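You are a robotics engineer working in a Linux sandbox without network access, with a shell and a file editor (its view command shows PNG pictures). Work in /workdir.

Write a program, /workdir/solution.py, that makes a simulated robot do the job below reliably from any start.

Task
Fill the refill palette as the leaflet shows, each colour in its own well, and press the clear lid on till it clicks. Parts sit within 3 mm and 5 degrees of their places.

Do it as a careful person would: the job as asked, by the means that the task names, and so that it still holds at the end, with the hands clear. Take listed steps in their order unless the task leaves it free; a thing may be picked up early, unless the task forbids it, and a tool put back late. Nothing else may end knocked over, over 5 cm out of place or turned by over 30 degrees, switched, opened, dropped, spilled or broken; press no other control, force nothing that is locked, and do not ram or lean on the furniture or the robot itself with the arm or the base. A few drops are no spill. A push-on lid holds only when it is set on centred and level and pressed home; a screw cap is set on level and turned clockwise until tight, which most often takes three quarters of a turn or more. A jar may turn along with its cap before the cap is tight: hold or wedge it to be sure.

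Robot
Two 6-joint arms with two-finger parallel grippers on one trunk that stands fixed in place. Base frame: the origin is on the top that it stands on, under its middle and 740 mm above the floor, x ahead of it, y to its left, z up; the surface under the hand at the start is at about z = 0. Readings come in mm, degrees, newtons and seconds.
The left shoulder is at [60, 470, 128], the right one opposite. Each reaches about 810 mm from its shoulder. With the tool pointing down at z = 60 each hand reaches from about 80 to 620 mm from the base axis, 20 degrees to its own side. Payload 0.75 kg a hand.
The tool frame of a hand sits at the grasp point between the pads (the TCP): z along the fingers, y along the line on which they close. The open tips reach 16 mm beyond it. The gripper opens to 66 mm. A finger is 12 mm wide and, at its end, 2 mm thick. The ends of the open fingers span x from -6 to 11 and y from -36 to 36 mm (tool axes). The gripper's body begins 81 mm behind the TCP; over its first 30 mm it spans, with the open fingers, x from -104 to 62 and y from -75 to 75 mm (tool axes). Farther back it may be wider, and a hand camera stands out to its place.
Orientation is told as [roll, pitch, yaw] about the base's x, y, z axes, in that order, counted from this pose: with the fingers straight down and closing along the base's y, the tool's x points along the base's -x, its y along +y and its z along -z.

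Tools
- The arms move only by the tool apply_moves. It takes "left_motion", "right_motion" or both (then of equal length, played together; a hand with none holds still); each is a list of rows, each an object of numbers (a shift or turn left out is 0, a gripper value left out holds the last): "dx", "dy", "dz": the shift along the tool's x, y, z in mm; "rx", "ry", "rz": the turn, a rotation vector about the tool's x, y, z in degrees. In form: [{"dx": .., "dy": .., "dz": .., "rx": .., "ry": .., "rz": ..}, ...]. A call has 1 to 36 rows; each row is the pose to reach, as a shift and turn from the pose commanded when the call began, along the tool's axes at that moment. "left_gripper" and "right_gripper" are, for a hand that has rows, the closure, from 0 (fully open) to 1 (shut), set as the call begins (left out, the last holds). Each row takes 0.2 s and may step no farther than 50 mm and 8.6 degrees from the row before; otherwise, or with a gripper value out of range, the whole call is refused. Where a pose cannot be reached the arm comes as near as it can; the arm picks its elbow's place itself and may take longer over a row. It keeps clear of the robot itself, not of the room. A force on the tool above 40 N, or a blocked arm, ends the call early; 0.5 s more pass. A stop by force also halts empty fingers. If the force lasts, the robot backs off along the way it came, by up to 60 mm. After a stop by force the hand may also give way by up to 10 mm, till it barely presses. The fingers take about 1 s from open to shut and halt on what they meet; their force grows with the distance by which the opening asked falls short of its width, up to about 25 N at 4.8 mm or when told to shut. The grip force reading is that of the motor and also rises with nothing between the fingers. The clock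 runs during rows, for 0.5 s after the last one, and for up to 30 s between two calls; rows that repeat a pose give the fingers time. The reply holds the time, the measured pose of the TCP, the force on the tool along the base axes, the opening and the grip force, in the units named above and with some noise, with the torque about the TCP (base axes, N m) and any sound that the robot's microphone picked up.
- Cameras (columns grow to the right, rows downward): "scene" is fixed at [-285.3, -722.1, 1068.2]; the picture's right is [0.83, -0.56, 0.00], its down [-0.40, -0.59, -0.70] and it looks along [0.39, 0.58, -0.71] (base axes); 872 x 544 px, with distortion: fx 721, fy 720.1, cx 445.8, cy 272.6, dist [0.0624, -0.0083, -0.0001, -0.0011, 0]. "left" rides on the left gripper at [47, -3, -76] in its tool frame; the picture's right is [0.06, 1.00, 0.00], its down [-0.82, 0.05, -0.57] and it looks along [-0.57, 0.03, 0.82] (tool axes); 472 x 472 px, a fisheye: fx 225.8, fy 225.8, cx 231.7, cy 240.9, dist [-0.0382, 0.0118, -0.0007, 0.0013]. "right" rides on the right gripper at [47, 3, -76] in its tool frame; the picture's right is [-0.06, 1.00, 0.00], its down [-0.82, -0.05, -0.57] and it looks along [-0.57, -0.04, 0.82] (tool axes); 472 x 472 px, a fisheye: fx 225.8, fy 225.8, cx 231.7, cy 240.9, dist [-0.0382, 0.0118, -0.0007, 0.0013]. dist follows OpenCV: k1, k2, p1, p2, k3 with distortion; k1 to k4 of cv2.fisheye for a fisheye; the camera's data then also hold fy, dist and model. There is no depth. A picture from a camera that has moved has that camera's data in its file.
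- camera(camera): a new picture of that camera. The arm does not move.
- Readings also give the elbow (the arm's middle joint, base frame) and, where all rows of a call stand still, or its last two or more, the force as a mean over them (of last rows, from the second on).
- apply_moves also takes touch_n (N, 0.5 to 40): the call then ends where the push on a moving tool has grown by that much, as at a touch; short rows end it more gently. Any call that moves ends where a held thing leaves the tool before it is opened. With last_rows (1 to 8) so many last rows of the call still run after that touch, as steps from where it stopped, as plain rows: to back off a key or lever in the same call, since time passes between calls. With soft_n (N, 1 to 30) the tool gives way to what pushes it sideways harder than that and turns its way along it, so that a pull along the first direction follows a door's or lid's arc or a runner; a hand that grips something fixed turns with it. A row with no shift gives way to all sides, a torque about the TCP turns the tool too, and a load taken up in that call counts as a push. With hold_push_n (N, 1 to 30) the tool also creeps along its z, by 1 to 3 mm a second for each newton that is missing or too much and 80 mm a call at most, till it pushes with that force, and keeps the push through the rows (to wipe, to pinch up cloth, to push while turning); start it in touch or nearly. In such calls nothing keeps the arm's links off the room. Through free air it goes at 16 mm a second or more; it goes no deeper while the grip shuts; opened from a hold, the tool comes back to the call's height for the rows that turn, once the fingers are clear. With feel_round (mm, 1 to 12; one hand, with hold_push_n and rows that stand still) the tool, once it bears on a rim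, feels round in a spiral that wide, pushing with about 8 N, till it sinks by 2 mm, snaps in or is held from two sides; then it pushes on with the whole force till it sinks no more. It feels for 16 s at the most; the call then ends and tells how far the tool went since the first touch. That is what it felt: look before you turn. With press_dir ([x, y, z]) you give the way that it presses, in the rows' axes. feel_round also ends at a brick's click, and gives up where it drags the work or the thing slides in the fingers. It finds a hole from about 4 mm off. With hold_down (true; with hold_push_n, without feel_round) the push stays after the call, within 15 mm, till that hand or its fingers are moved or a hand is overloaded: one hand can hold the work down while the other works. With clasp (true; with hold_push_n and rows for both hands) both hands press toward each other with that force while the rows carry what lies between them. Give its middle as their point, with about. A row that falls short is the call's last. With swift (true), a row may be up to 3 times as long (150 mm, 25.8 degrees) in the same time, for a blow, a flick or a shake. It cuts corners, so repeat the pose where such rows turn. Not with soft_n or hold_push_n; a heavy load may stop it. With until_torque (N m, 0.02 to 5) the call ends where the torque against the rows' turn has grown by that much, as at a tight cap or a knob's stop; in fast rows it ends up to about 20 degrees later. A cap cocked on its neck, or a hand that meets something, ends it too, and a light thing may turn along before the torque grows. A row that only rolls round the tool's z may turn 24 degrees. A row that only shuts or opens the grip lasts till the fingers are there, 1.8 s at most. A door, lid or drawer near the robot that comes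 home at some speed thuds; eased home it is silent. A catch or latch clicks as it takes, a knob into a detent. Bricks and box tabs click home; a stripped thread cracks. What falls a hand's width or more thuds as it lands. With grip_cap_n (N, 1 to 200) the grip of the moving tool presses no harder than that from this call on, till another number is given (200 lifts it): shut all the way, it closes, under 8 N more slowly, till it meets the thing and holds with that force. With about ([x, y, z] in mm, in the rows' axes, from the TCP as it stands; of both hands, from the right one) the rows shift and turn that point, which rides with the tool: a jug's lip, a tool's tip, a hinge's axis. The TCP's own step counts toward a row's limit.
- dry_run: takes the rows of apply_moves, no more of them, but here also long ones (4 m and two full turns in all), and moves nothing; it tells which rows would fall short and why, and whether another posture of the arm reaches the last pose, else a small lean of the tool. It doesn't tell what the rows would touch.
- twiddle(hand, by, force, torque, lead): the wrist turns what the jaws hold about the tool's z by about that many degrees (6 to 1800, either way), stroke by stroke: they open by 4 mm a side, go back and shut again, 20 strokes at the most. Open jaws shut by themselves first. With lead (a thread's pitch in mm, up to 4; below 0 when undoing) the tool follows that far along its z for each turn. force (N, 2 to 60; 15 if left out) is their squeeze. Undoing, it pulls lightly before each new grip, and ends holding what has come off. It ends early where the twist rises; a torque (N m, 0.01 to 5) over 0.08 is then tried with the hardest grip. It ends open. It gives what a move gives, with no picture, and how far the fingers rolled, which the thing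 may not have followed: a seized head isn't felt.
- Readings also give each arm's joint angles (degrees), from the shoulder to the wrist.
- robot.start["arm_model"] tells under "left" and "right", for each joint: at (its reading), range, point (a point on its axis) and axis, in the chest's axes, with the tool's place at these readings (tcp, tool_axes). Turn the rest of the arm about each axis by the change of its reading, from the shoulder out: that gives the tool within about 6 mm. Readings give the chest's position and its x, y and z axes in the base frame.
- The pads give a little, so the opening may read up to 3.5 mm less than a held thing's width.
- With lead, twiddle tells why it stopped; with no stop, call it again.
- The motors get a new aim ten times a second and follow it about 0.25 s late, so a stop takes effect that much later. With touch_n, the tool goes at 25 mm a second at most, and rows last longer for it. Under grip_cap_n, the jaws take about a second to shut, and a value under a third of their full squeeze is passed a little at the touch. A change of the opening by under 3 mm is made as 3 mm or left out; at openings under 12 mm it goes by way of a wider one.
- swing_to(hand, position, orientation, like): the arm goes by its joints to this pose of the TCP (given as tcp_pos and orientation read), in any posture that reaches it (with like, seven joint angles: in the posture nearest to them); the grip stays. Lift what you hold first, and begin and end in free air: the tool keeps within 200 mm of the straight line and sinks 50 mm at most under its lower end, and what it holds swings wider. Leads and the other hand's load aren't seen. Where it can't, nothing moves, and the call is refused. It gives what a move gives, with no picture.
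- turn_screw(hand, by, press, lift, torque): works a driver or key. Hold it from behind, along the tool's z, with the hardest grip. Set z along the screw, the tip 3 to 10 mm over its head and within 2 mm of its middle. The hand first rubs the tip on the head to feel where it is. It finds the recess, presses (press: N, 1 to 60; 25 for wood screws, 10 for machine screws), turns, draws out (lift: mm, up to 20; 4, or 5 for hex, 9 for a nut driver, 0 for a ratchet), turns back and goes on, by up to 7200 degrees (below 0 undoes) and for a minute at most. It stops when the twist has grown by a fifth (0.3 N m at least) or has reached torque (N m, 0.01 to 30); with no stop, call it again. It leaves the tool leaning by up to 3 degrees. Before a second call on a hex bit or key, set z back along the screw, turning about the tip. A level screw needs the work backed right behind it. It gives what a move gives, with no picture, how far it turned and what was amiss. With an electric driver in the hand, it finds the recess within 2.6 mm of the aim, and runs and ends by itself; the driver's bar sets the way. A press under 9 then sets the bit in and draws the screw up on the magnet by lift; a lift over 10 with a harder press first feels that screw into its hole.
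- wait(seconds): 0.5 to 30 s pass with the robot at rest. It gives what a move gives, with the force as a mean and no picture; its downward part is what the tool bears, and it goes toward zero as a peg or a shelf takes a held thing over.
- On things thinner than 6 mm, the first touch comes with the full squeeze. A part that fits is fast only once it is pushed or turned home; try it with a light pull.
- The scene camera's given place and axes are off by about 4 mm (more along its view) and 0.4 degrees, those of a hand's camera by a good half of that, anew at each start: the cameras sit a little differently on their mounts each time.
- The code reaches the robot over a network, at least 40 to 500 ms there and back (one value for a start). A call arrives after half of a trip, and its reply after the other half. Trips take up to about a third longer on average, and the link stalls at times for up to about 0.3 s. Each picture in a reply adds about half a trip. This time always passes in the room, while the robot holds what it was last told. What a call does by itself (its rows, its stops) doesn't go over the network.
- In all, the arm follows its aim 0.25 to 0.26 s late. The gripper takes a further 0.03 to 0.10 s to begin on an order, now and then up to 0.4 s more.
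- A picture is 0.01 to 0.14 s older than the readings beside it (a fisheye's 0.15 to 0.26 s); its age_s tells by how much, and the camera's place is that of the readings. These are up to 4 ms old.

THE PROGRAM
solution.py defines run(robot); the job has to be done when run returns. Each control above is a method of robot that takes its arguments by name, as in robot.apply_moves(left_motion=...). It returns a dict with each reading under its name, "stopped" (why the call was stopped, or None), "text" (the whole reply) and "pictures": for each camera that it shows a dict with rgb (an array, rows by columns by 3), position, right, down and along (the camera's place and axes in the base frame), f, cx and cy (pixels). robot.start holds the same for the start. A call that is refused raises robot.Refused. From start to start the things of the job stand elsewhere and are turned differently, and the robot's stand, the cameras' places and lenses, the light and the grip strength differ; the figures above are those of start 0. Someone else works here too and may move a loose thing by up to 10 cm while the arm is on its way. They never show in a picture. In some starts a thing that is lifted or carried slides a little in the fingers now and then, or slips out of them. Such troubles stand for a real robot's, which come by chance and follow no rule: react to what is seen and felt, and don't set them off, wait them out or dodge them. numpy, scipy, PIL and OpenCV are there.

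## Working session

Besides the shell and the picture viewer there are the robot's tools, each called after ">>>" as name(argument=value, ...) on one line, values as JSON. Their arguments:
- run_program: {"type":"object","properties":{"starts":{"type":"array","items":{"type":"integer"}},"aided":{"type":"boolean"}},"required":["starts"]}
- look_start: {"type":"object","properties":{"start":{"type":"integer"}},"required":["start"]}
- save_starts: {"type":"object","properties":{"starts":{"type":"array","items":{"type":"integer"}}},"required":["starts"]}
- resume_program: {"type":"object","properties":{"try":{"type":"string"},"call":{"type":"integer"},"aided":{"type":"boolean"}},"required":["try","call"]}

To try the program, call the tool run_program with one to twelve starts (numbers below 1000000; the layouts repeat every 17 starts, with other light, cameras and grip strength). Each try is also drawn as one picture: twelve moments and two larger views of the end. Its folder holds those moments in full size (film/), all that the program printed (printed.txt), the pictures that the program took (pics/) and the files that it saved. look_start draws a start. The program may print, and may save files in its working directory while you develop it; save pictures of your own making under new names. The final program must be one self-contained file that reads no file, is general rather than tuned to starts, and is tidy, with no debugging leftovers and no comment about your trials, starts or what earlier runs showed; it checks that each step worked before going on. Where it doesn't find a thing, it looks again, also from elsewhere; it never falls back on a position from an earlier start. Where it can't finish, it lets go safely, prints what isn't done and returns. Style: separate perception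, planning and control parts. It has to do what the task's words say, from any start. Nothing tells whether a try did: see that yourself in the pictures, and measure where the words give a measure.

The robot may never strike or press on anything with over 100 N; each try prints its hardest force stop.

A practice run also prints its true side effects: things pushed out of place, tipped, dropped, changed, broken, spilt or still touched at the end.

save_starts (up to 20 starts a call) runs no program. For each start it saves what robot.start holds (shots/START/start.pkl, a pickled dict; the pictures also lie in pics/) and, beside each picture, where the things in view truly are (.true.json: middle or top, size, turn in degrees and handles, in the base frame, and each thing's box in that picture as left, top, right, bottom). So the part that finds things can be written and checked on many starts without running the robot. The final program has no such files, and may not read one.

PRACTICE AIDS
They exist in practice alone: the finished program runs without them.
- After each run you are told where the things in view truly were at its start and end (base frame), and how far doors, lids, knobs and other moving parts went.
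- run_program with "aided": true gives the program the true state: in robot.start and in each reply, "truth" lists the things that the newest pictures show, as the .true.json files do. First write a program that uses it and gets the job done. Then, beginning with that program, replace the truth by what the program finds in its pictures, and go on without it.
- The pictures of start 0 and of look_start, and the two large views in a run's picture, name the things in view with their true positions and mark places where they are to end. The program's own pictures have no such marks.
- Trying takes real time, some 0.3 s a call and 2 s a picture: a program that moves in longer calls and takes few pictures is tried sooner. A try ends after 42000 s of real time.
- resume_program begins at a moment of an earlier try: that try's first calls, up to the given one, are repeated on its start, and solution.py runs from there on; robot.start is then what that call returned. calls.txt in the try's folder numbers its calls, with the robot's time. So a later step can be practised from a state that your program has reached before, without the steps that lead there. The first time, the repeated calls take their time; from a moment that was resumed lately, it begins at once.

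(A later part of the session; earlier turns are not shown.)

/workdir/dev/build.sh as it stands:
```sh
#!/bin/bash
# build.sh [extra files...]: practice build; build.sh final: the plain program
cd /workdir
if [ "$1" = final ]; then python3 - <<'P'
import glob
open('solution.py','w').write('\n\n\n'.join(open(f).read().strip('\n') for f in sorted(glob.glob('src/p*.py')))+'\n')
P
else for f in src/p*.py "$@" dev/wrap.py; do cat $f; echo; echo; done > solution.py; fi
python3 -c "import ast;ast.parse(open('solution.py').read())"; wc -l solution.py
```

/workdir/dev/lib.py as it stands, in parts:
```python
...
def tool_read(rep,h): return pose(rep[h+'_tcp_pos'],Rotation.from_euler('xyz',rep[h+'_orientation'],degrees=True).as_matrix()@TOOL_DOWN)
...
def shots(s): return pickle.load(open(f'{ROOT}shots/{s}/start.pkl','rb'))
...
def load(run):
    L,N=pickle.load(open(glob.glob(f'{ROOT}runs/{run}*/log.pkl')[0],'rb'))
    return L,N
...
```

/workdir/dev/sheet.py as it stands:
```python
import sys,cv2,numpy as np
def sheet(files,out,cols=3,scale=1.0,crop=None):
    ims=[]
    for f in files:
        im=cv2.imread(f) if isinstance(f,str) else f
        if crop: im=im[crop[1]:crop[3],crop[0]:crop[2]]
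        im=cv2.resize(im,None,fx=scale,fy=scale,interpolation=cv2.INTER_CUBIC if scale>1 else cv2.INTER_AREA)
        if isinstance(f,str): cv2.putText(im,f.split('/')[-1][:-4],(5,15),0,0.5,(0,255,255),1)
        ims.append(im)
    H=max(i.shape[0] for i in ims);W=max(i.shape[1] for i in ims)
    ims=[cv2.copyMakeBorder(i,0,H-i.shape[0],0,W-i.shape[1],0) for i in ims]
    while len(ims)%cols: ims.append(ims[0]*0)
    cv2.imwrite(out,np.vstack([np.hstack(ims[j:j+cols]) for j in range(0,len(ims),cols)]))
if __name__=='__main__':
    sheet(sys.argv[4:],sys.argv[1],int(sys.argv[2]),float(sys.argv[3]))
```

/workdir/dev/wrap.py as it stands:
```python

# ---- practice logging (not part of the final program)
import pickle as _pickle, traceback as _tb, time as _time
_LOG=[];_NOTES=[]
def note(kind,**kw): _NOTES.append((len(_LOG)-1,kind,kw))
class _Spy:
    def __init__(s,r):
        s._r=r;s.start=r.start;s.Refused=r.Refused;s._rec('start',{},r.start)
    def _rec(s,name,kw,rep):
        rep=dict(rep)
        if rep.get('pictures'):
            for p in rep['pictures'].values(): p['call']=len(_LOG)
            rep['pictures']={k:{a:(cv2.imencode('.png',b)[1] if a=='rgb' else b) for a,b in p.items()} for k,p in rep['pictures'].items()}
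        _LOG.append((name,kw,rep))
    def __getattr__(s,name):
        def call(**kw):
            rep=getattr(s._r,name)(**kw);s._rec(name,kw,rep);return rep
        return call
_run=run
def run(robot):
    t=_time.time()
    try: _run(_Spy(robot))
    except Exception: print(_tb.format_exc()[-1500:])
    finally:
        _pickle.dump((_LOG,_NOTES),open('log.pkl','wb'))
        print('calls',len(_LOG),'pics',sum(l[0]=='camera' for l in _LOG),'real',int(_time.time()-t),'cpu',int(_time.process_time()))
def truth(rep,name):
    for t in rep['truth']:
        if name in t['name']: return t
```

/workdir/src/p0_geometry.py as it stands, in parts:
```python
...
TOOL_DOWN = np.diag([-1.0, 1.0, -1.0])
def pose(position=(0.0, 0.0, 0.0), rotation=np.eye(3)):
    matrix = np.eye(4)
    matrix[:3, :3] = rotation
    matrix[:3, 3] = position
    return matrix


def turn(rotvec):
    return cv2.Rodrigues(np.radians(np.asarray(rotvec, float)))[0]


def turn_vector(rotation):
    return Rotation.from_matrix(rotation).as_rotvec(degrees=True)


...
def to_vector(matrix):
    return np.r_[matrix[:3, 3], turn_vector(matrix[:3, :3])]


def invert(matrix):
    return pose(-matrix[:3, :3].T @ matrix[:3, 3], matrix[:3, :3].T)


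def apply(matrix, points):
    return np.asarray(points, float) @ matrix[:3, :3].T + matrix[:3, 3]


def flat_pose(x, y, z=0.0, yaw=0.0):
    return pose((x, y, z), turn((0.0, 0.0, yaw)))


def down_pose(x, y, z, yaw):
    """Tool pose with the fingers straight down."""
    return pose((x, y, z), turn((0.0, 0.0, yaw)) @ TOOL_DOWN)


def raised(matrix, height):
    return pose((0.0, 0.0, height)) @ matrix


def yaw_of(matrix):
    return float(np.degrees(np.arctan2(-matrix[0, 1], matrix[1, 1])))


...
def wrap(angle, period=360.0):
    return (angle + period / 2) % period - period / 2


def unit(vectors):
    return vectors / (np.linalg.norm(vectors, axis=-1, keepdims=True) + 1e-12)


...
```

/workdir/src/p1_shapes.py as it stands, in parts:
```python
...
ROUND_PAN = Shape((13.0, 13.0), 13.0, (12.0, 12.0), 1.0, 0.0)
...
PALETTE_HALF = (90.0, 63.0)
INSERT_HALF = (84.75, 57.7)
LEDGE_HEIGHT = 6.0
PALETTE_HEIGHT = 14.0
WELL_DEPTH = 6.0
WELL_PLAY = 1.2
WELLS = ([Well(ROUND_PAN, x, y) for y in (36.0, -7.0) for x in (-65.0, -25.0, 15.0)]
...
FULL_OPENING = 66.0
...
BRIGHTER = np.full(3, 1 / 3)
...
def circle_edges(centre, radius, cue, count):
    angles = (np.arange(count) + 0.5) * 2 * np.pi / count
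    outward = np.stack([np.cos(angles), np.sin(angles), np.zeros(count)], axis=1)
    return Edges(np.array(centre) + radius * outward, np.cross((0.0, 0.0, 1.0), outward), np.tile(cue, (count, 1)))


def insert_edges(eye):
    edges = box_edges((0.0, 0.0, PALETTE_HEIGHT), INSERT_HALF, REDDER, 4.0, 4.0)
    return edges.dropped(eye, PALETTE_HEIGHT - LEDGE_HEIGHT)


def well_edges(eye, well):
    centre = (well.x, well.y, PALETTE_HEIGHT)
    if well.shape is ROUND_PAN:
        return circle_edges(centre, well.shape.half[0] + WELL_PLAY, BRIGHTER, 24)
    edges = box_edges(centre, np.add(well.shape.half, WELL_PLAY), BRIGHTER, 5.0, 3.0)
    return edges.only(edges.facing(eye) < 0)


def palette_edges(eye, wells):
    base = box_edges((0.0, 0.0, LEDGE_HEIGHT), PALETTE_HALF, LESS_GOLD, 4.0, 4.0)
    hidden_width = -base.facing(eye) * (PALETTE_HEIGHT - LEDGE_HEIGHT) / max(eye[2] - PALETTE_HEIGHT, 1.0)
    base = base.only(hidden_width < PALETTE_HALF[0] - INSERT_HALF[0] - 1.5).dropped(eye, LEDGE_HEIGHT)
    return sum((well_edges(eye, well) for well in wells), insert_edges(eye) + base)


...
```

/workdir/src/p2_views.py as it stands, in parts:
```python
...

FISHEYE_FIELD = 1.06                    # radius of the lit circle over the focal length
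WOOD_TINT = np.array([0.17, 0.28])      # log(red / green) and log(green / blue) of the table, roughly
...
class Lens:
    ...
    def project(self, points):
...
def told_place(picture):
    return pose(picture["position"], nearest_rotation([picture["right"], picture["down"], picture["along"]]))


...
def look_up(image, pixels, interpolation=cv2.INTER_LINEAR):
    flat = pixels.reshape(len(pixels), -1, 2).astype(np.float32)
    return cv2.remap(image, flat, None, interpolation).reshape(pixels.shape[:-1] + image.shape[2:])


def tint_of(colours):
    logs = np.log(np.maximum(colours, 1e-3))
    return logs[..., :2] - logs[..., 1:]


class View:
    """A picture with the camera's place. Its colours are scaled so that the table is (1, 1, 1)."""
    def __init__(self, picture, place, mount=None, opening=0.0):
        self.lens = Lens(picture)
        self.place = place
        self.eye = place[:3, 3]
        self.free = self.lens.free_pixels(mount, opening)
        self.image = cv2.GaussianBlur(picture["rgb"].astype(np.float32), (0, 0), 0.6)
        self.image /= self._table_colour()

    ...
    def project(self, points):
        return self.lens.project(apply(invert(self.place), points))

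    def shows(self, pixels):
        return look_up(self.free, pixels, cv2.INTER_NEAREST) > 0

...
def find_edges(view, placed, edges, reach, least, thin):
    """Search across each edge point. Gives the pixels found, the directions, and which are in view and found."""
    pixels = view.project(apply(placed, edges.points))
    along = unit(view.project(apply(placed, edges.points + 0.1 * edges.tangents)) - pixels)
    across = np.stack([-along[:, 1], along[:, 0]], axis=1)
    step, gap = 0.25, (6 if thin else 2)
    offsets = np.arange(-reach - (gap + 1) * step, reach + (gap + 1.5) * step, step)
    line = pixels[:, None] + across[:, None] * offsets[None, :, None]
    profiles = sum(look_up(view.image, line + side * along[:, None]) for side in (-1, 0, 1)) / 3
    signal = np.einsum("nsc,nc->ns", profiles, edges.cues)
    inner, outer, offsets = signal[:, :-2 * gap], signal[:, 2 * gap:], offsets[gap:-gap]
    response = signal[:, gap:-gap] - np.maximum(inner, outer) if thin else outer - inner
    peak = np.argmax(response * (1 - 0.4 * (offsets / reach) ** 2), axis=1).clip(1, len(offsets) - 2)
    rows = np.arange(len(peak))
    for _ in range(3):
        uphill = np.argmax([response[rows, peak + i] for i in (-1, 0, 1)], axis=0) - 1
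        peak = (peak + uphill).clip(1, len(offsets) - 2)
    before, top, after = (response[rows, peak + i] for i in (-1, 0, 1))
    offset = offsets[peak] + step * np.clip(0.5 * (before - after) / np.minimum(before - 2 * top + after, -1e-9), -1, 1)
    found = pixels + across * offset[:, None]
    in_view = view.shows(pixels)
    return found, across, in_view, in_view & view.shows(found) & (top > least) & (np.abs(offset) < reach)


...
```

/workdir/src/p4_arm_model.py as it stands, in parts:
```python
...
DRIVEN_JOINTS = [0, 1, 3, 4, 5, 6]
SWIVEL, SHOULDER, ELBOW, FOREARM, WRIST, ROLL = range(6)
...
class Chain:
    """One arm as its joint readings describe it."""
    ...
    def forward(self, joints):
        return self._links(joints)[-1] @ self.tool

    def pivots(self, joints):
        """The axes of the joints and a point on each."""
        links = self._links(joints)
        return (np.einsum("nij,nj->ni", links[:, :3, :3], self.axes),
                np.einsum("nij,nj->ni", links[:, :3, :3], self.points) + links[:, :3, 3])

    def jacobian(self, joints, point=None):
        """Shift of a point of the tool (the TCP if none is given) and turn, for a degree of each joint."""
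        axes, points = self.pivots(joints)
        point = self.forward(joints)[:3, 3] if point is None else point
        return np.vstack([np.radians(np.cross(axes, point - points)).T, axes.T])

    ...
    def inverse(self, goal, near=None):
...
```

```bash
cd /workdir && python3 - <<'E'
s=open('src/p1_shapes.py').read()
s=s.replace('INSERT_HALF = (84.75, 57.7)','INSERT_HALF = (85.0, 58.0)').replace('LEDGE_HEIGHT = 6.0','LEDGE_HEIGHT = 8.0').replace('WELL_PLAY = 1.2','WELL_PLAY = 1.5')
a=s.index('def well_edges');b=s.index('def palette_edges')
s=s[:a]+s[b:]
s=s.replace("def palette_edges(eye, wells):","def palette_edges(eye, empty_wells):").replace("""    return sum((well_edges(eye, well) for well in wells), insert_edges(eye) + base)
""","""    rims = [circle_edges((well.x, well.y, PALETTE_HEIGHT), well.shape.half[0] + WELL_PLAY, BRIGHTER, 24)
            for well in empty_wells if well.shape is ROUND_PAN]
    return sum(rims, insert_edges(eye) + base)
""")
open('src/p1_shapes.py','w').write(s)
s=open('src/p2_views.py').read()
s=s.replace("""        self.image = cv2.GaussianBlur(picture["rgb"].astype(np.float32), (0, 0), 0.6)
""","""        self.image = cv2.GaussianBlur(picture["rgb"].astype(np.float32) ** GAMMA, (0, 0), 0.6) ** (1 / GAMMA)
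""").replace("FISHEYE_FIELD =","GAMMA = 2.2\nFISHEYE_FIELD =")
a=s.index('    signal = np.einsum');b=s.index('    found = pixels + across')
s=s[:a]+'''    offsets = offsets[gap:-gap]

    def response_to(colours):
        signal = np.einsum("nsc,nc->ns", colours, edges.cues)
        inner, outer = signal[:, :-2 * gap], signal[:, 2 * gap:]
        return signal[:, gap:-gap] - np.maximum(inner, outer) if thin else outer - inner

    rows = np.arange(len(pixels))
    contrast, response = response_to(profiles), response_to(profiles ** GAMMA)
    peak = np.argmax(contrast * (1 - 0.4 * (offsets / reach) ** 2), axis=1).clip(1, len(offsets) - 2)
    strong = contrast[rows, peak] > least
    for _ in range(4):
        uphill = np.argmax([response[rows, peak + i] for i in (-1, 0, 1)], axis=0) - 1
        peak = (peak + uphill).clip(1, len(offsets) - 2)
    before, top, after = (response[rows, peak + i] for i in (-1, 0, 1))
    offset = offsets[peak] + step * np.clip(0.5 * (before - after) / np.minimum(before - 2 * top + after, -1e-9), -1, 1)
'''+s[b:]
s=s.replace("(top > least)","strong")
open('src/p2_views.py','w').write(s)
E
cat >> src/p4_arm_model.py <<'E'


class Calibration:
    """Where the hand truly is: the offsets of the joint readings, fitted to views of the palette."""
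    SPREAD = np.array([0.5, 0.5, 3.0, 2.0, 4.0, 2.0])
    NOISE = np.array([0.3, 0.3, 0.3, 0.1, 0.1, 0.1])

    def __init__(self, chain):
        self.chain = chain
        self.offsets, self.lift = np.zeros(6), 0.0
        self.sightings = []

    def tool(self, joints):
        return raised(self.chain.forward(joints + self.offsets), self.lift)

    def joints(self, goal, near=None):
        seed = None if near is None else near + self.offsets
        return self.chain.inverse(raised(goal, -self.lift), seed) - self.offsets

    def add(self, joints, fit):
        self.sightings.append((joints, invert(self.tool(joints)) @ fit.pose, np.hypot(fit.doubt, self.NOISE)))
        start = np.r_[self.offsets[1:], self.lift]
        self._set(least_squares(self._misses, start, loss="cauchy", f_scale=2.0, x_scale=self.SPREAD).x)

    def _set(self, values):
        self.offsets, self.lift = np.r_[0.0, values[:5]], values[5]

    def _misses(self, values):
        """The palette lies flat on the table in every view, and in most it lies where it lay in the last."""
        self._set(values)
        misses, last = [values / self.SPREAD], None
        for joints, in_tool, doubt in self.sightings:
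            palette = self.tool(joints) @ in_tool
            flat = flat_pose(*palette[:2, 3], 0.0, yaw_of(palette))
            misses.append((to_vector(invert(flat) @ palette) / doubt)[2:5])
            if last is not None:
                misses.append((to_vector(invert(last) @ flat) / doubt)[[0, 1, 5]])
            last = flat
        return np.concatenate(misses)
E
cat > src/p6_control.py <<'E'
# ======================================================================================
# Control
# ======================================================================================

ROW_KEYS = ("dx", "dy", "dz", "rx", "ry", "rz")
MOST_ROWS = 36
FRICTION_BAND = np.array([0.2, 0.8, 0.38, 0.2, 0.24, 0.2])   # how far a joint's aim must lead to move it


class Arm:
    """One arm. Goals are true poses of the tool; the soft joints are led so that they come to rest there."""

    def __init__(self, robot, hand):
        self.robot, self.hand = robot, hand
        self.chain = Chain(robot.start, hand)
        self.calibration = Calibration(self.chain)
        self.trim = {1: np.zeros(6), -1: np.zeros(6)}
        self._read(robot.start)
        self.mount = invert(self.read_pose) @ told_place(robot.start["pictures"][hand])
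        self.aim = self.joints + self._rest_lead(self.joints)

    @property
    def tool(self):
        return self.calibration.tool(self.joints)

    def _read(self, reply):
        def reading(name):
            return np.array(reply[f"{self.hand}_{name}"])

        rotation = Rotation.from_euler("xyz", reading("orientation"), degrees=True).as_matrix() @ TOOL_DOWN
        self.read_pose = pose(reading("tcp_pos"), rotation)
        self.joints = self.chain.inverse(self.read_pose, reading("joint angles")[DRIVEN_JOINTS])
        self.opening, self.force = float(reading("opening")), reading("force")
        self.stopped, self.text = reply["stopped"], reply["text"]

    def _sag(self, joints):
        points = self.chain.pivots(joints)[1]
        outward = unit((points[WRIST] - points[SHOULDER]) * (1, 1, 0))
        elbow, wrist = (points[[ELBOW, WRIST]] - points[SHOULDER]) @ outward
        return np.array([0.0, -0.0011 * (elbow + 1.7 * wrist), -0.0017 * (wrist - elbow), 0.0, 0.0, 0.0])

    def _rest_lead(self, joints):
        """The lead of the aim at which no joint creeps."""
        return self._sag(joints) + (self.trim[1] + self.trim[-1]) / 2

    def _push_lead(self, joints, directions):
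        """The lead that moves the joints with a direction and leaves the others at rest."""
        up, down = self._sag(joints) + self.trim[1] + FRICTION_BAND, self._sag(joints) + self.trim[-1] - FRICTION_BAND
        return np.where(directions > 0, up, np.where(directions < 0, down, (up + down) / 2))

    def _follow(self, aims, opening=None, **options):
        """Play a list of aims for the joints, one in each row."""
        if opening is not None:
            options[f"{self.hand}_gripper"] = float(np.clip(1 - opening / FULL_OPENING, 0.0, 1.0))
        for first in range(0, len(aims), MOST_ROWS):
            origin = invert(self.chain.forward(self.aim))
            part = aims[first:first + MOST_ROWS]
            rows = [dict(zip(ROW_KEYS, to_vector(origin @ self.chain.forward(aim)).tolist())) for aim in part]
            self._read(self.robot.apply_moves(**{f"{self.hand}_motion": rows}, **options))
            self.aim = part[-1]
            if self.stopped:
                break

    def swing(self, goal):
        joints = self.calibration.joints(goal)
        aim = joints + self._rest_lead(joints)
        command = self.chain.forward(aim)
        orientation = Rotation.from_matrix(command[:3, :3] @ TOOL_DOWN).as_euler("xyz", degrees=True)
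        self._read(self.robot.swing_to(hand=self.hand, position=command[:3, 3].tolist(),
                                       orientation=orientation.tolist(), like=np.insert(joints, 2, 0.0).tolist()))
        self.aim = aim

    def _straight(self, first, goal, step):
        """Joint angles along a straight line, with a soft start and end."""
        last = self.calibration.joints(goal)
        start = self.calibration.tool(first)
        spin = (last - first) @ self.chain.yaw_rates
        spin += wrap(yaw_of(goal) - yaw_of(start) - spin)
        lean = turn_vector(turn((0.0, 0.0, -spin)) @ goal[:3, :3] @ start[:3, :3].T)
        shift = goal[:3, 3] - start[:3, 3]
        count = int(np.ceil(np.pi / 2 * max(np.linalg.norm(shift) / step, np.hypot(spin, np.linalg.norm(lean)) / 7.5, 1)))
        path = [first]
        for share in (1 - np.cos(np.pi * np.arange(1, count + 1) / count)) / 2:
            rotation = turn((0.0, 0.0, spin * share)) @ turn(lean * share) @ start[:3, :3]
            path.append(self.calibration.joints(pose(start[:3, 3] + shift * share, rotation), path[-1]))
        return path[1:]

    def travel(self, *goals, step=35.0, opening=None, **options):
        path = [self.joints]
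        for goal in goals:
            path += self._straight(path[-1], goal, step)
        aims = [joints + self._push_lead(joints, np.sign(joints - before)) for before, joints in zip(path, path[1:])]
        self._follow(aims + [aims[-1], path[-1] + self._rest_lead(path[-1])], opening, **options)

    def nudge(self, target, directions, rows=2, gain=0.5):
        """Move only the joints with a direction to the target, and learn how much lead that takes."""
        ends = np.where(directions != 0, target, self.joints)
        self._follow([ends + self._push_lead(ends, directions)] * rows + [ends + self._rest_lead(ends)])
        short = np.clip(gain * (target - self.joints), -0.5 * FRICTION_BAND, 0.5 * FRICTION_BAND)
        for direction, trim in self.trim.items():
            trim[:] = np.clip(trim + short * (directions == direction), -FRICTION_BAND, FRICTION_BAND)

    def grip(self, opening, rows=5, **options):
        self._follow([self.aim] * rows, opening, **options)

    def look(self):
        picture = self.robot.camera(camera=self.hand)["pictures"][self.hand]
        return View(picture, self.tool @ self.mount, self.mount, self.opening)
E
cat > dev/j2.py <<'E'
def run(robot):
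    rng=np.random.default_rng(0)
    A={h:Arm(robot,h) for h in ('left','right')}
    park={'left':down_pose(330,480,220,0),'right':down_pose(330,-470,230,0)}
    for h in ('right','left'): A[h].swing(park[h])
    for h,sg in (('left',1),('right',-1)):
        a=A[h]
        for rows,gain,thr in ((1,.5,.2),(2,.5,.2),(3,.5,.2),(2,.25,.2)):
            a.trim={1:np.zeros(6),-1:np.zeros(6)};out=[]
            for k in range(8):
                g=down_pose(280+rng.uniform(-60,60),40+rng.uniform(-60,60),70,-50*sg+rng.uniform(-90,90))
                a.travel(raised(g,25));a.travel(raised(g,7))
                final=a.calibration.joints(g);J=a.chain.jacobian(final,apply(g,(3,0,22)));target=final.copy();target[1]+=7/J[2,1]
                K=J-np.outer(J[:,1],J[2])/J[2,1];hist=[]
                for n in range(14):
                    miss=target-a.joints;e=K@miss;z=J[2]@miss;hist.append(np.r_[miss,e,z,a.aim-a.joints])
                    if np.hypot(*e[:2])<.4 and abs(e[5])<.5 and np.hypot(*e[3:5])<1 and abs(z)<3: break
                    eff=np.maximum(np.hypot(K[0],K[1])*abs(miss)/thr,abs(miss)/.35);eff[1]=abs(z)/2.5
                    a.nudge(target,np.sign(miss)*(eff>=min(1,eff.max())),rows,gain)
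                e0=e;t=a.joints.copy();t[1]+=(J[2]@(final-a.joints))/J[2,1];d=np.zeros(6);d[1]=1
                a.nudge(t,d,rows+1,gain);miss=final-a.joints;e=K@miss
                out.append([n,np.hypot(*e0[:2]),np.hypot(*e[:2]),abs(e[5]),J[2]@miss]);note('settle',hand=h,cfg=(rows,gain,thr),hist=hist,after=miss)
            out=np.array(out);print(h,rows,gain,'calls',out[:,0].astype(int),'after',out[:,2].round(1),'yaw',out[:,3].max().round(2),'z',out[:,4].round(1))
        g=down_pose(140,0,22,-80*sg);a.travel(raised(g,50),g,opening=0);o=[]
        for k in list(range(1,14))+list(range(12,-1,-2)):
            t=a.calibration.joints(raised(g,-3.5*k));a._follow([t+a._rest_lead(t)]*2);o.append(np.r_[-3.5*k,a.read_pose[:3,3],a.force])
        note('press',hand=h,o=np.array(o))
        a.travel(raised(g,120),opening=66);a.swing(park[h])
E
dev/build.sh dev/j2.py
```

```text
746 solution.py
```

>>> run_program(starts=[5], aided=true)

```text
start 5: the program ran to its end; ended at 564 s after 320 calls; force stops 1, the hardest at 46 N; side effects: none; picture: runs/010_start5/film.png
truly, at the start (base frame, mm): refill palette middle [303.0, 16.0, 7.0], turned 10.0 degrees; cream eyeshadow refill middle [83.0, 243.0, 6.0], turned 66.0 degrees; gold eyeshadow refill middle [283.0, 213.0, 10.0], turned -90.0 degrees; brown eyeshadow refill middle [283.0, 357.0, 10.0], turned -90.0 degrees; teal eyeshadow refill middle [98.0, 176.0, 6.0], turned -96.0 degrees; purple eyeshadow refill middle [229.0, 357.0, 10.0], turned -90.0 degrees; black eyeshadow refill middle [283.0, 309.0, 10.0], turned -90.0 degrees; pink blusher refill middle [342.0, 245.0, 10.0], turned -86.0 degrees; orange blusher refill middle [342.0, 325.0, 10.0], turned -95.0 degrees; double-ended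 brush middle [97.0, -115.0, 6.0], turned -58.0 degrees; mini lip gloss middle [121.0, -207.0, 6.0], turned 62.0 degrees; clear palette lid middle [310.0, -210.0, 28.0], turned -90.0 degrees; palette leaflet middle [517.0, 69.0, 133.0], turned -89.0 degrees; lid tray middle [280.0, -210.0, 13.0], turned -90.0 degrees; green eyeshadow refill middle [229.0, 309.0, 10.0], turned -90.0 degrees; blue eyeshadow refill middle [283.0, 261.0, 10.0], turned -90.0 degrees
truly, at the end (base frame, mm): refill palette middle [303.0, 16.0, 7.0], turned 10.0 degrees; cream eyeshadow refill middle [83.0, 243.0, 6.0], turned 66.0 degrees; gold eyeshadow refill middle [283.0, 213.0, 10.0], turned -90.0 degrees; brown eyeshadow refill middle [283.0, 357.0, 10.0], turned -90.0 degrees; teal eyeshadow refill middle [98.0, 176.0, 6.0], turned -96.0 degrees; purple eyeshadow refill middle [229.0, 357.0, 10.0], turned -90.0 degrees; black eyeshadow refill middle [283.0, 309.0, 10.0], turned -90.0 degrees; pink blusher refill middle [342.0, 245.0, 10.0], turned -86.0 degrees; orange blusher refill middle [342.0, 325.0, 10.0], turned -95.0 degrees; double-ended brush middle [97.0, -115.0, 6.0], turned -58.0 degrees; mini lip gloss middle [121.0, -207.0, 6.0], turned 62.0 degrees; clear palette lid middle [310.0, -210.0, 28.0], turned -90.0 degrees; blue eyeshadow refill middle [283.0, 261.0, 10.0], turned -90.0 degrees; refill tray middle [285.0, 285.0, 7.0], turned -90.0 degrees; green eyeshadow refill middle [229.0, 309.0, 10.0], turned -90.0 degrees; palette leaflet middle [517.0, 69.0, 133.0], turned -89.0 degrees
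left 1 0.5 calls [ 1  2  4  4 13  8  6  4] after [0.5 0.6 0.1 0.7 0.  0.3 0.5 0.3] yaw 0.31 z [ 1.  -0.7  2.1 -0.8 -0.6  2.5 -0.7  0.3]
left 2 0.5 calls [ 1  0  4  6 10  2 11 13] after [0.4 0.5 0.4 0.5 0.5 0.7 0.4 0.1] yaw 0.47 z [-0.1 -0.1 -0.1 -1.3  0.7  1.2  0.5 -0.2]
left 3 0.5 calls [10  3  7  2  9  5  5  9] after [0.5 1.4 0.7 0.8 0.7 0.7 1.  0.4] yaw 0.36 z [ 1.8 -1.4 -0.1 -2.4 -1.8  1.5 -1.8 -1. ]
left 2 0.25 calls [ 4 10 13  0  3 13  1  6] after [0.5 0.6 1.4 0.2 0.5 2.5 0.5 0. ] yaw 0.21 z [ 0.1  1.   1.1 -0.1 -0.1  3.  -0.2 -0.8]
Traceback (most recent call last):
  File "solution.py", line 737, in run
    try: _run(_Spy(robot))
         ~~~~^^^^^^^^^^^^^
  File "solution.py", line 704, in run
    a.nudge(target,np.sign(miss)*(eff>=min(1,eff.max())),rows,gain)
    ~~~~~~~^^^^^^^^^^^^^^^^^^^^^^^^^^^^^^^^^^^^^^^^^^^^^^^^^^^^^^^^
  File "solution.py", line 673, in nudge
    self._follow([ends + self._push_lead(ends, directions)] * rows + [ends + self._rest_lead(ends)])
    ~~~~~~~~~~~~^^^^^^^^^^^^^^^^^^^^^^^^^^^^^^^^^^^^^^^^^^^^^^^^^^^^^^^^^^^^^^^^^^^^^^^^^^^^^^^^^^^^
  File "solution.py", line 634, in _follow
    self._read(self.robot.apply_moves(**{f"{self.hand}_motion": rows}, **options))
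               ~~~~~~~~~~~~~~~~~~~~~~^^^^^^^^^^^^^^^^^^^^^^^^^^^^^^^^^^^^^^^^^^^^
  File "solution.py", line 732, in call
    rep=getattr(s._r,name)(**kw);s._rec(name,kw,rep);return rep
Refused: row 1 steps farther than a row can; nothing moved

calls 320 pics 0 real 402 cpu 2
```

```bash
cd /workdir/dev && cat > u6.py <<'E'
from lib import *
L,N=load('010')
for i,(n,k,r) in enumerate(L):
    if r.get('stopped') or i>len(L)-8: print(i,n,r['stopped'],r['time_s'],r['left_tcp_pos'],r['right_tcp_pos'],r['right_orientation'],r['right_force'],r['right_joint angles'],len(k.get('right_motion',[])))
for i,k,d in N:
    if k=='press': print(d['o'])
c=0
for i,k,d in N:
    if k=='settle' and d['cfg'][0]<3 and len(d['hist'])>10 and c<2: c+=1;H=np.array(d['hist']);print(d['cfg']);print(np.c_[H[:,:6],H[:,6:8],H[:,12:]])
E
python3 u6.py
```

```text
303 apply_moves stopped in row 2 (left hand): the force on the tool passed its limit at 46 N (the readings are from after the stop); the commanded pose is now the measured one 536.2 [141.6, -4.0, 20.2] [330.3, -469.5, 231.0] [0.0, 0.0, 0.0] [0.3, -0.2, 0.5] [0.1, -16.8, 0.0, 107.1, 0.0, 89.7, 0.1] 0
313 apply_moves None 547.9 [141.0, 1.0, 42.3] [330.3, -469.4, 231.0] [0.0, 0.0, 0.0] [0.3, 0.4, -0.4] [0.1, -16.8, 0.0, 107.1, 0.0, 89.7, 0.1] 0
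314 apply_moves None 550.0 [139.5, 0.5, 170.7] [330.3, -469.4, 231.0] [0.0, 0.0, 0.0] [0.2, -0.5, -0.1] [0.1, -16.8, 0.0, 107.1, 0.0, 89.7, 0.1] 0
315 swing_to None 552.6 [332.1, 480.4, 219.4] [330.4, -469.4, 231.0] [0.0, 0.0, 0.0] [-1.7, -0.1, -0.4] [0.1, -16.8, 0.0, 107.1, 0.0, 89.7, 0.1] 0
316 apply_moves None 559.3 [330.2, 480.4, 219.0] [233.5, 85.5, 84.9] [0.5, 0.1, 120.3] [2.3, 7.6, -0.8] [72.6, 59.7, 0.0, 19.3, 0.3, 101.5, -47.8] 29
317 apply_moves None 561.0 [330.1, 480.4, 219.0] [232.3, 81.0, 66.2] [0.5, 0.3, 120.3] [3.2, 11.0, 0.0] [72.6, 54.9, 0.0, 32.4, 0.1, 93.3, -47.8] 4
318 apply_moves None 562.1 [330.0, 480.4, 218.9] [235.4, 90.2, 78.2] [-0.4, -0.6, 120.3] [1.4, 4.1, 1.2] [72.6, 59.2, 0.0, 21.6, 0.2, 98.4, -47.8] 2
319 apply_moves None 563.3 [329.9, 480.4, 218.9] [236.0, 89.5, 74.4] [-0.3, -0.3, 120.3] [-1.2, -3.1, -0.3] [72.6, 59.2, 0.0, 22.4, 0.0, 98.0, -47.8] 2
[[ -3.5 140.4  -0.8  22.8  -1.4   1.4   0.2]
 [ -7.  140.6  -2.8  22.    0.6   1.8   0.8]
 [-10.5 140.8  -3.9  20.2   0.3   0.6   1.7]
 [-14.  140.9  -4.1  19.6  -1.3   0.5   8.3]
 [-17.5 140.9  -4.1  19.5  -0.8   4.4  16.3]
 [-21.  140.9  -4.1  19.5  -1.6   7.1  18.8]
 [-24.5 140.9  -4.   19.5  -0.6   9.5  24.8]
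 [-28.  140.8  -4.   19.4  -2.   14.9  29.8]
 [-31.5 140.8  -4.   19.4  -3.6  17.6  34.7]
 [-35.  141.6  -4.   20.2  -0.7   2.6  -0.3]
 [-38.5 141.8  -4.5  20.1  -0.4  -0.1   0.9]
 [-42.  141.7  -4.6  19.9  -1.3   5.1   7.8]
 [-45.5 141.6  -4.6  19.8  -1.    6.   17. ]
 [-42.  141.7  -4.6  19.8  -0.1   4.2   9.7]
 [-35.  141.4  -3.5  20.    0.1   2.5   0.2]
 [-28.  141.5  -1.9  21.7   0.4   0.   -0.5]
 [-21.  141.2  -0.5  22.6   1.2   0.2  -1.6]
 [-14.  140.9   0.7  28.9   0.7  -0.9  -3.6]
 [ -7.  140.9   0.9  35.8   0.1   0.   -2.2]
 [ -0.  141.    1.   42.3  -0.7  -0.1  -1.8]]
(1, 0.5, 0.2)
[[ 0.05 -0.47  1.04  0.08 -1.24 -0.11 -0.24 -1.29 -0.89  0.1  -1.28 -0.28  0.15 -0.17 -0.11]
 [-0.16 -0.4   0.06  0.06  0.03 -0.03  1.02  0.92  3.52 -0.12 -1.28 -0.25  0.13 -0.09  0.09]
 [-0.01 -0.3  -0.15 -0.08  0.16 -0.07  0.37  0.27  3.61 -0.01 -1.65 -0.44  0.    0.01 -0.04]
 [-0.03 -0.3   0.11 -0.04  0.18 -0.09 -0.12  1.2   2.33 -0.02 -1.73 -0.21  0.02  0.07 -0.02]
 [-0.   -0.38  0.26 -0.1  -0.3  -0.06  0.48 -0.03  2.31 -0.01 -1.58 -0.04 -0.01 -0.37  0.03]
 [-0.03 -0.32  0.02 -0.06  0.14 -0.09  0.18  0.83  2.92 -0.03 -1.44 -0.22 -0.01  0.02 -0.03]
 [-0.01 -0.26 -0.12 -0.06  0.23 -0.16  0.07  0.56  3.12 -0.01 -1.76 -0.39 -0.02  0.14 -0.08]
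 [-0.02 -0.09 -0.3   0.06  0.08 -0.08  0.3  -0.7   2.41 -0.01 -1.65 -0.54  0.08  0.05  0.08]
 [-0.02 -0.05 -0.38  0.06  0.13 -0.09  0.39 -0.79  2.51 -0.01 -1.55 -0.7   0.1   0.12 -0.  ]
 [ 0.03  0.01  0.37 -0.02 -0.24 -0.13 -0.38  0.25 -1.96  0.05 -1.58 -0.05  0.03 -0.22 -0.04]
 [ 0.02  0.09 -0.26 -0.12  0.11 -0.13  0.54 -0.31  0.51  0.01 -1.5  -0.58 -0.05  0.07 -0.01]
 [ 0.    0.08 -0.06  0.1  -0.05 -0.06 -0.18 -0.56 -0.47 -0.01 -1.59 -0.45  0.15 -0.06  0.07]
 [ 0.    0.1   0.51 -0.2  -0.24 -0.14  0.24  1.18 -3.65 -0.01 -1.57  0.11 -0.13 -0.22 -0.08]
 [ 0.02  0.1   0.49 -0.12 -0.67 -0.13  0.59 -0.58 -3.58  0.02 -1.48  0.19 -0.1  -0.69  0.01]]
(2, 0.5, 0.2)
[[-0.09 -0.62  0.55  0.22 -0.84 -0.24  0.16 -0.44  2.12 -0.13 -1.19 -0.44  0.22  0.17 -0.2 ]
 [-0.01 -0.53 -0.2  -0.23  0.22 -0.2   0.86  0.33  5.09 -0.05 -0.89 -0.55 -0.23  0.09  0.09]
 [-0.03 -0.07  0.04  0.08  0.22 -0.44 -0.57  0.9   0.33 -0.06 -1.04 -0.36  0.03  0.14 -0.19]
 [-0.05 -0.07  0.08 -0.02 -0.03 -0.41  0.22  0.52  0.11 -0.09 -0.99 -0.34 -0.05 -0.05 -0.37]
 [ 0.05 -0.08 -0.06 -0.02 -0.07 -0.32 -0.01 -0.63  0.9  -0.01 -1.   -0.45 -0.03 -0.08 -0.32]
 [-0.2  -0.05  0.32  0.09  0.02 -0.6   0.22  2.12 -1.15 -0.24 -0.96 -0.08  0.07 -0.01 -0.34]
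 [-0.11  0.02 -0.06 -0.03  0.13 -0.07  0.71  0.64  0.11 -0.2  -0.92 -0.38 -0.06  0.08 -0.12]
 [-0.13 -0.03  0.05  0.09 -0.02 -0.43  0.49  0.48  0.02 -0.25 -1.04 -0.29  0.08 -0.05 -0.44]
 [ 0.12 -0.04  0.02 -0.02  0.01 -0.15 -0.78 -0.27  0.21 -0.03 -1.   -0.31 -0.06 -0.   -0.22]
 [ 0.06 -0.05  0.06 -0.02 -0.02 -0.3  -0.48  0.02  0.11 -0.06 -1.   -0.28 -0.04 -0.06 -0.26]
 [ 0.02 -0.04 -0.07 -0.02  0.09 -0.34 -0.12 -0.01  0.61 -0.08 -0.97 -0.39 -0.05  0.08 -0.14]]
```

```bash
cd /workdir/dev && cat > u7.py <<'E'
from lib import *
S={}
def add(v,T,cam,tag):
    for t in T:
        if not any(k in t['name'] for k in ('refill','brush','gloss')) or 'palette' in t['name'] or 'tray' in t['name'] or 'box' not in t: continue
        l,tp,r,b=t['box']
        c=np.array([(l+r)/2,(tp+b)/2])
        top=np.array([*t['centre'][:2],t['foot_top_z'][1]]);d=v.project(top[None])[0]-v.project(np.array([t['centre']],float))[0]
        c=c+d-.5
        if not v.shows(c[None])[0] or min(r-l,b-tp)<9: continue
        col=np.median(look_up(v.image,c+np.array([[i,j] for i in (-1,0,1) for j in (-1,0,1)])*.8),0)
        S.setdefault(t['name'],[]).append((cam,tag,col))
for s in range(17):
    st=shots(s)
    for c in ('scene','left','right'):
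        p=st['pictures'][c];m=None if c=='scene' else invert(tool_read(st,c))@told_place(p)
        add(View(p,told_place(p),m,66),json.load(open(f'../shots/{s}/pics/000_{c}.true.json'))['things'],c,s)
for s in (0,2,3):
    L,N=load(f'009_start{s}');st=L[0][2]
    for i,k,d in N:
        h=d['hand'];p=picture(L,i);add(View(p,told_place(p),invert(tool_read(st,h))@told_place(st['pictures'][h]),66),L[i][2]['truth'],h,(s,i))
im=np.full((900,1300,3),90,np.uint8);im2=im.copy()
for n,v in S.items():
    C=np.array([x[2] for x in v]);sc=np.array([x[0]=='scene' for x in v]);m=np.median(C,0);t=tint_of(C+.05);l=np.log(C.mean(1)+.05)
    print(n[:12].ljust(12),len(v),'scene',np.median(C[sc],0),'hand',np.median(C[~sc],0),'tint',np.median(t,0),'q',np.percentile(t,[10,90],axis=0).T.ravel(),'L',np.percentile(l,[10,50,90]))
    col=tuple(int(x) for x in np.clip(m*[200,170,130],0,255)[::-1])
    for a,b,s_ in zip(t,l,sc):
        cv2.circle(im,(int(450+a[0]*400),int(450-a[1]*400)),4,col,1 if s_ else -1)
for k in (-1,-.5,0,.5,1): cv2.line(im,(int(450+k*400),0),(int(450+k*400),900),(60,60,60));cv2.line(im,(0,int(450-k*400)),(1300,int(450-k*400)),(60,60,60))
cv2.imwrite('../tmp/a.png',im[:,:1150])
E
python3 u7.py
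```

```text
cream eyesha 26 scene [1.13 1.2  1.29] hand [1.15 1.24 1.36] tint [-0.05 -0.08] q [-0.08 -0.04 -0.1  -0.06] L [0.15 0.24 0.29]
gold eyeshad 45 scene [0.99 0.86 0.37] hand [1.   0.87 0.39] tint [0.14 0.74] q [0.13 0.15 0.7  0.79] L [-0.3  -0.22 -0.17]
brown eyesha 45 scene [0.56 0.39 0.34] hand [0.55 0.39 0.36] tint [0.32 0.09] q [0.29 0.34 0.06 0.13] L [-0.86 -0.72 -0.65]
teal eyeshad 27 scene [0.21 0.72 0.91] hand [0.2  0.7  0.88] tint [-1.07 -0.22] q [-1.12 -1.04 -0.23 -0.19] L [-0.48 -0.42 -0.36]
purple eyesh 35 scene [0.55 0.36 1.05] hand [0.55 0.36 1.05] tint [ 0.38 -0.97] q [ 0.35  0.4  -1.   -0.95] L [-0.42 -0.35 -0.29]
black eyesha 45 scene [0.25 0.28 0.36] hand [0.26 0.28 0.37] tint [-0.08 -0.23] q [-0.09 -0.05 -0.26 -0.2 ] L [-1.13 -1.04 -0.95]
pink blusher 45 scene [1.23 0.7  1.19] hand [1.2  0.71 1.19] tint [ 0.51 -0.49] q [ 0.43  0.55 -0.52 -0.45] L [0.01 0.08 0.11]
orange blush 45 scene [1.21 0.79 0.52] hand [1.18 0.8  0.53] tint [0.38 0.39] q [0.32 0.41 0.35 0.42] L [-0.22 -0.12 -0.07]
double-ended 25 scene [1.15 1.06 1.33] hand [1.09 0.94 1.22] tint [ 0.14 -0.24] q [ 0.03  0.15 -0.26 -0.22] L [0.05 0.17 0.24]
mini lip glo 24 scene [1.   0.54 0.71] hand [0.92 0.28 0.41] tint [ 0.77 -0.25] q [ 0.33  1.14 -0.33 -0.2 ] L [-0.56 -0.38  0.01]
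blue eyeshad 30 scene [0.29 0.53 1.37] hand [0.3  0.53 1.37] tint [-0.51 -0.89] q [-0.54 -0.49 -0.94 -0.86] L [-0.33 -0.24 -0.2 ]
green eyesha 16 scene [0.47 0.88 0.45] hand [0.49 0.89 0.46] tint [-0.58  0.61] q [-0.61 -0.56  0.59  0.65] L [-0.47 -0.42 -0.37]
```

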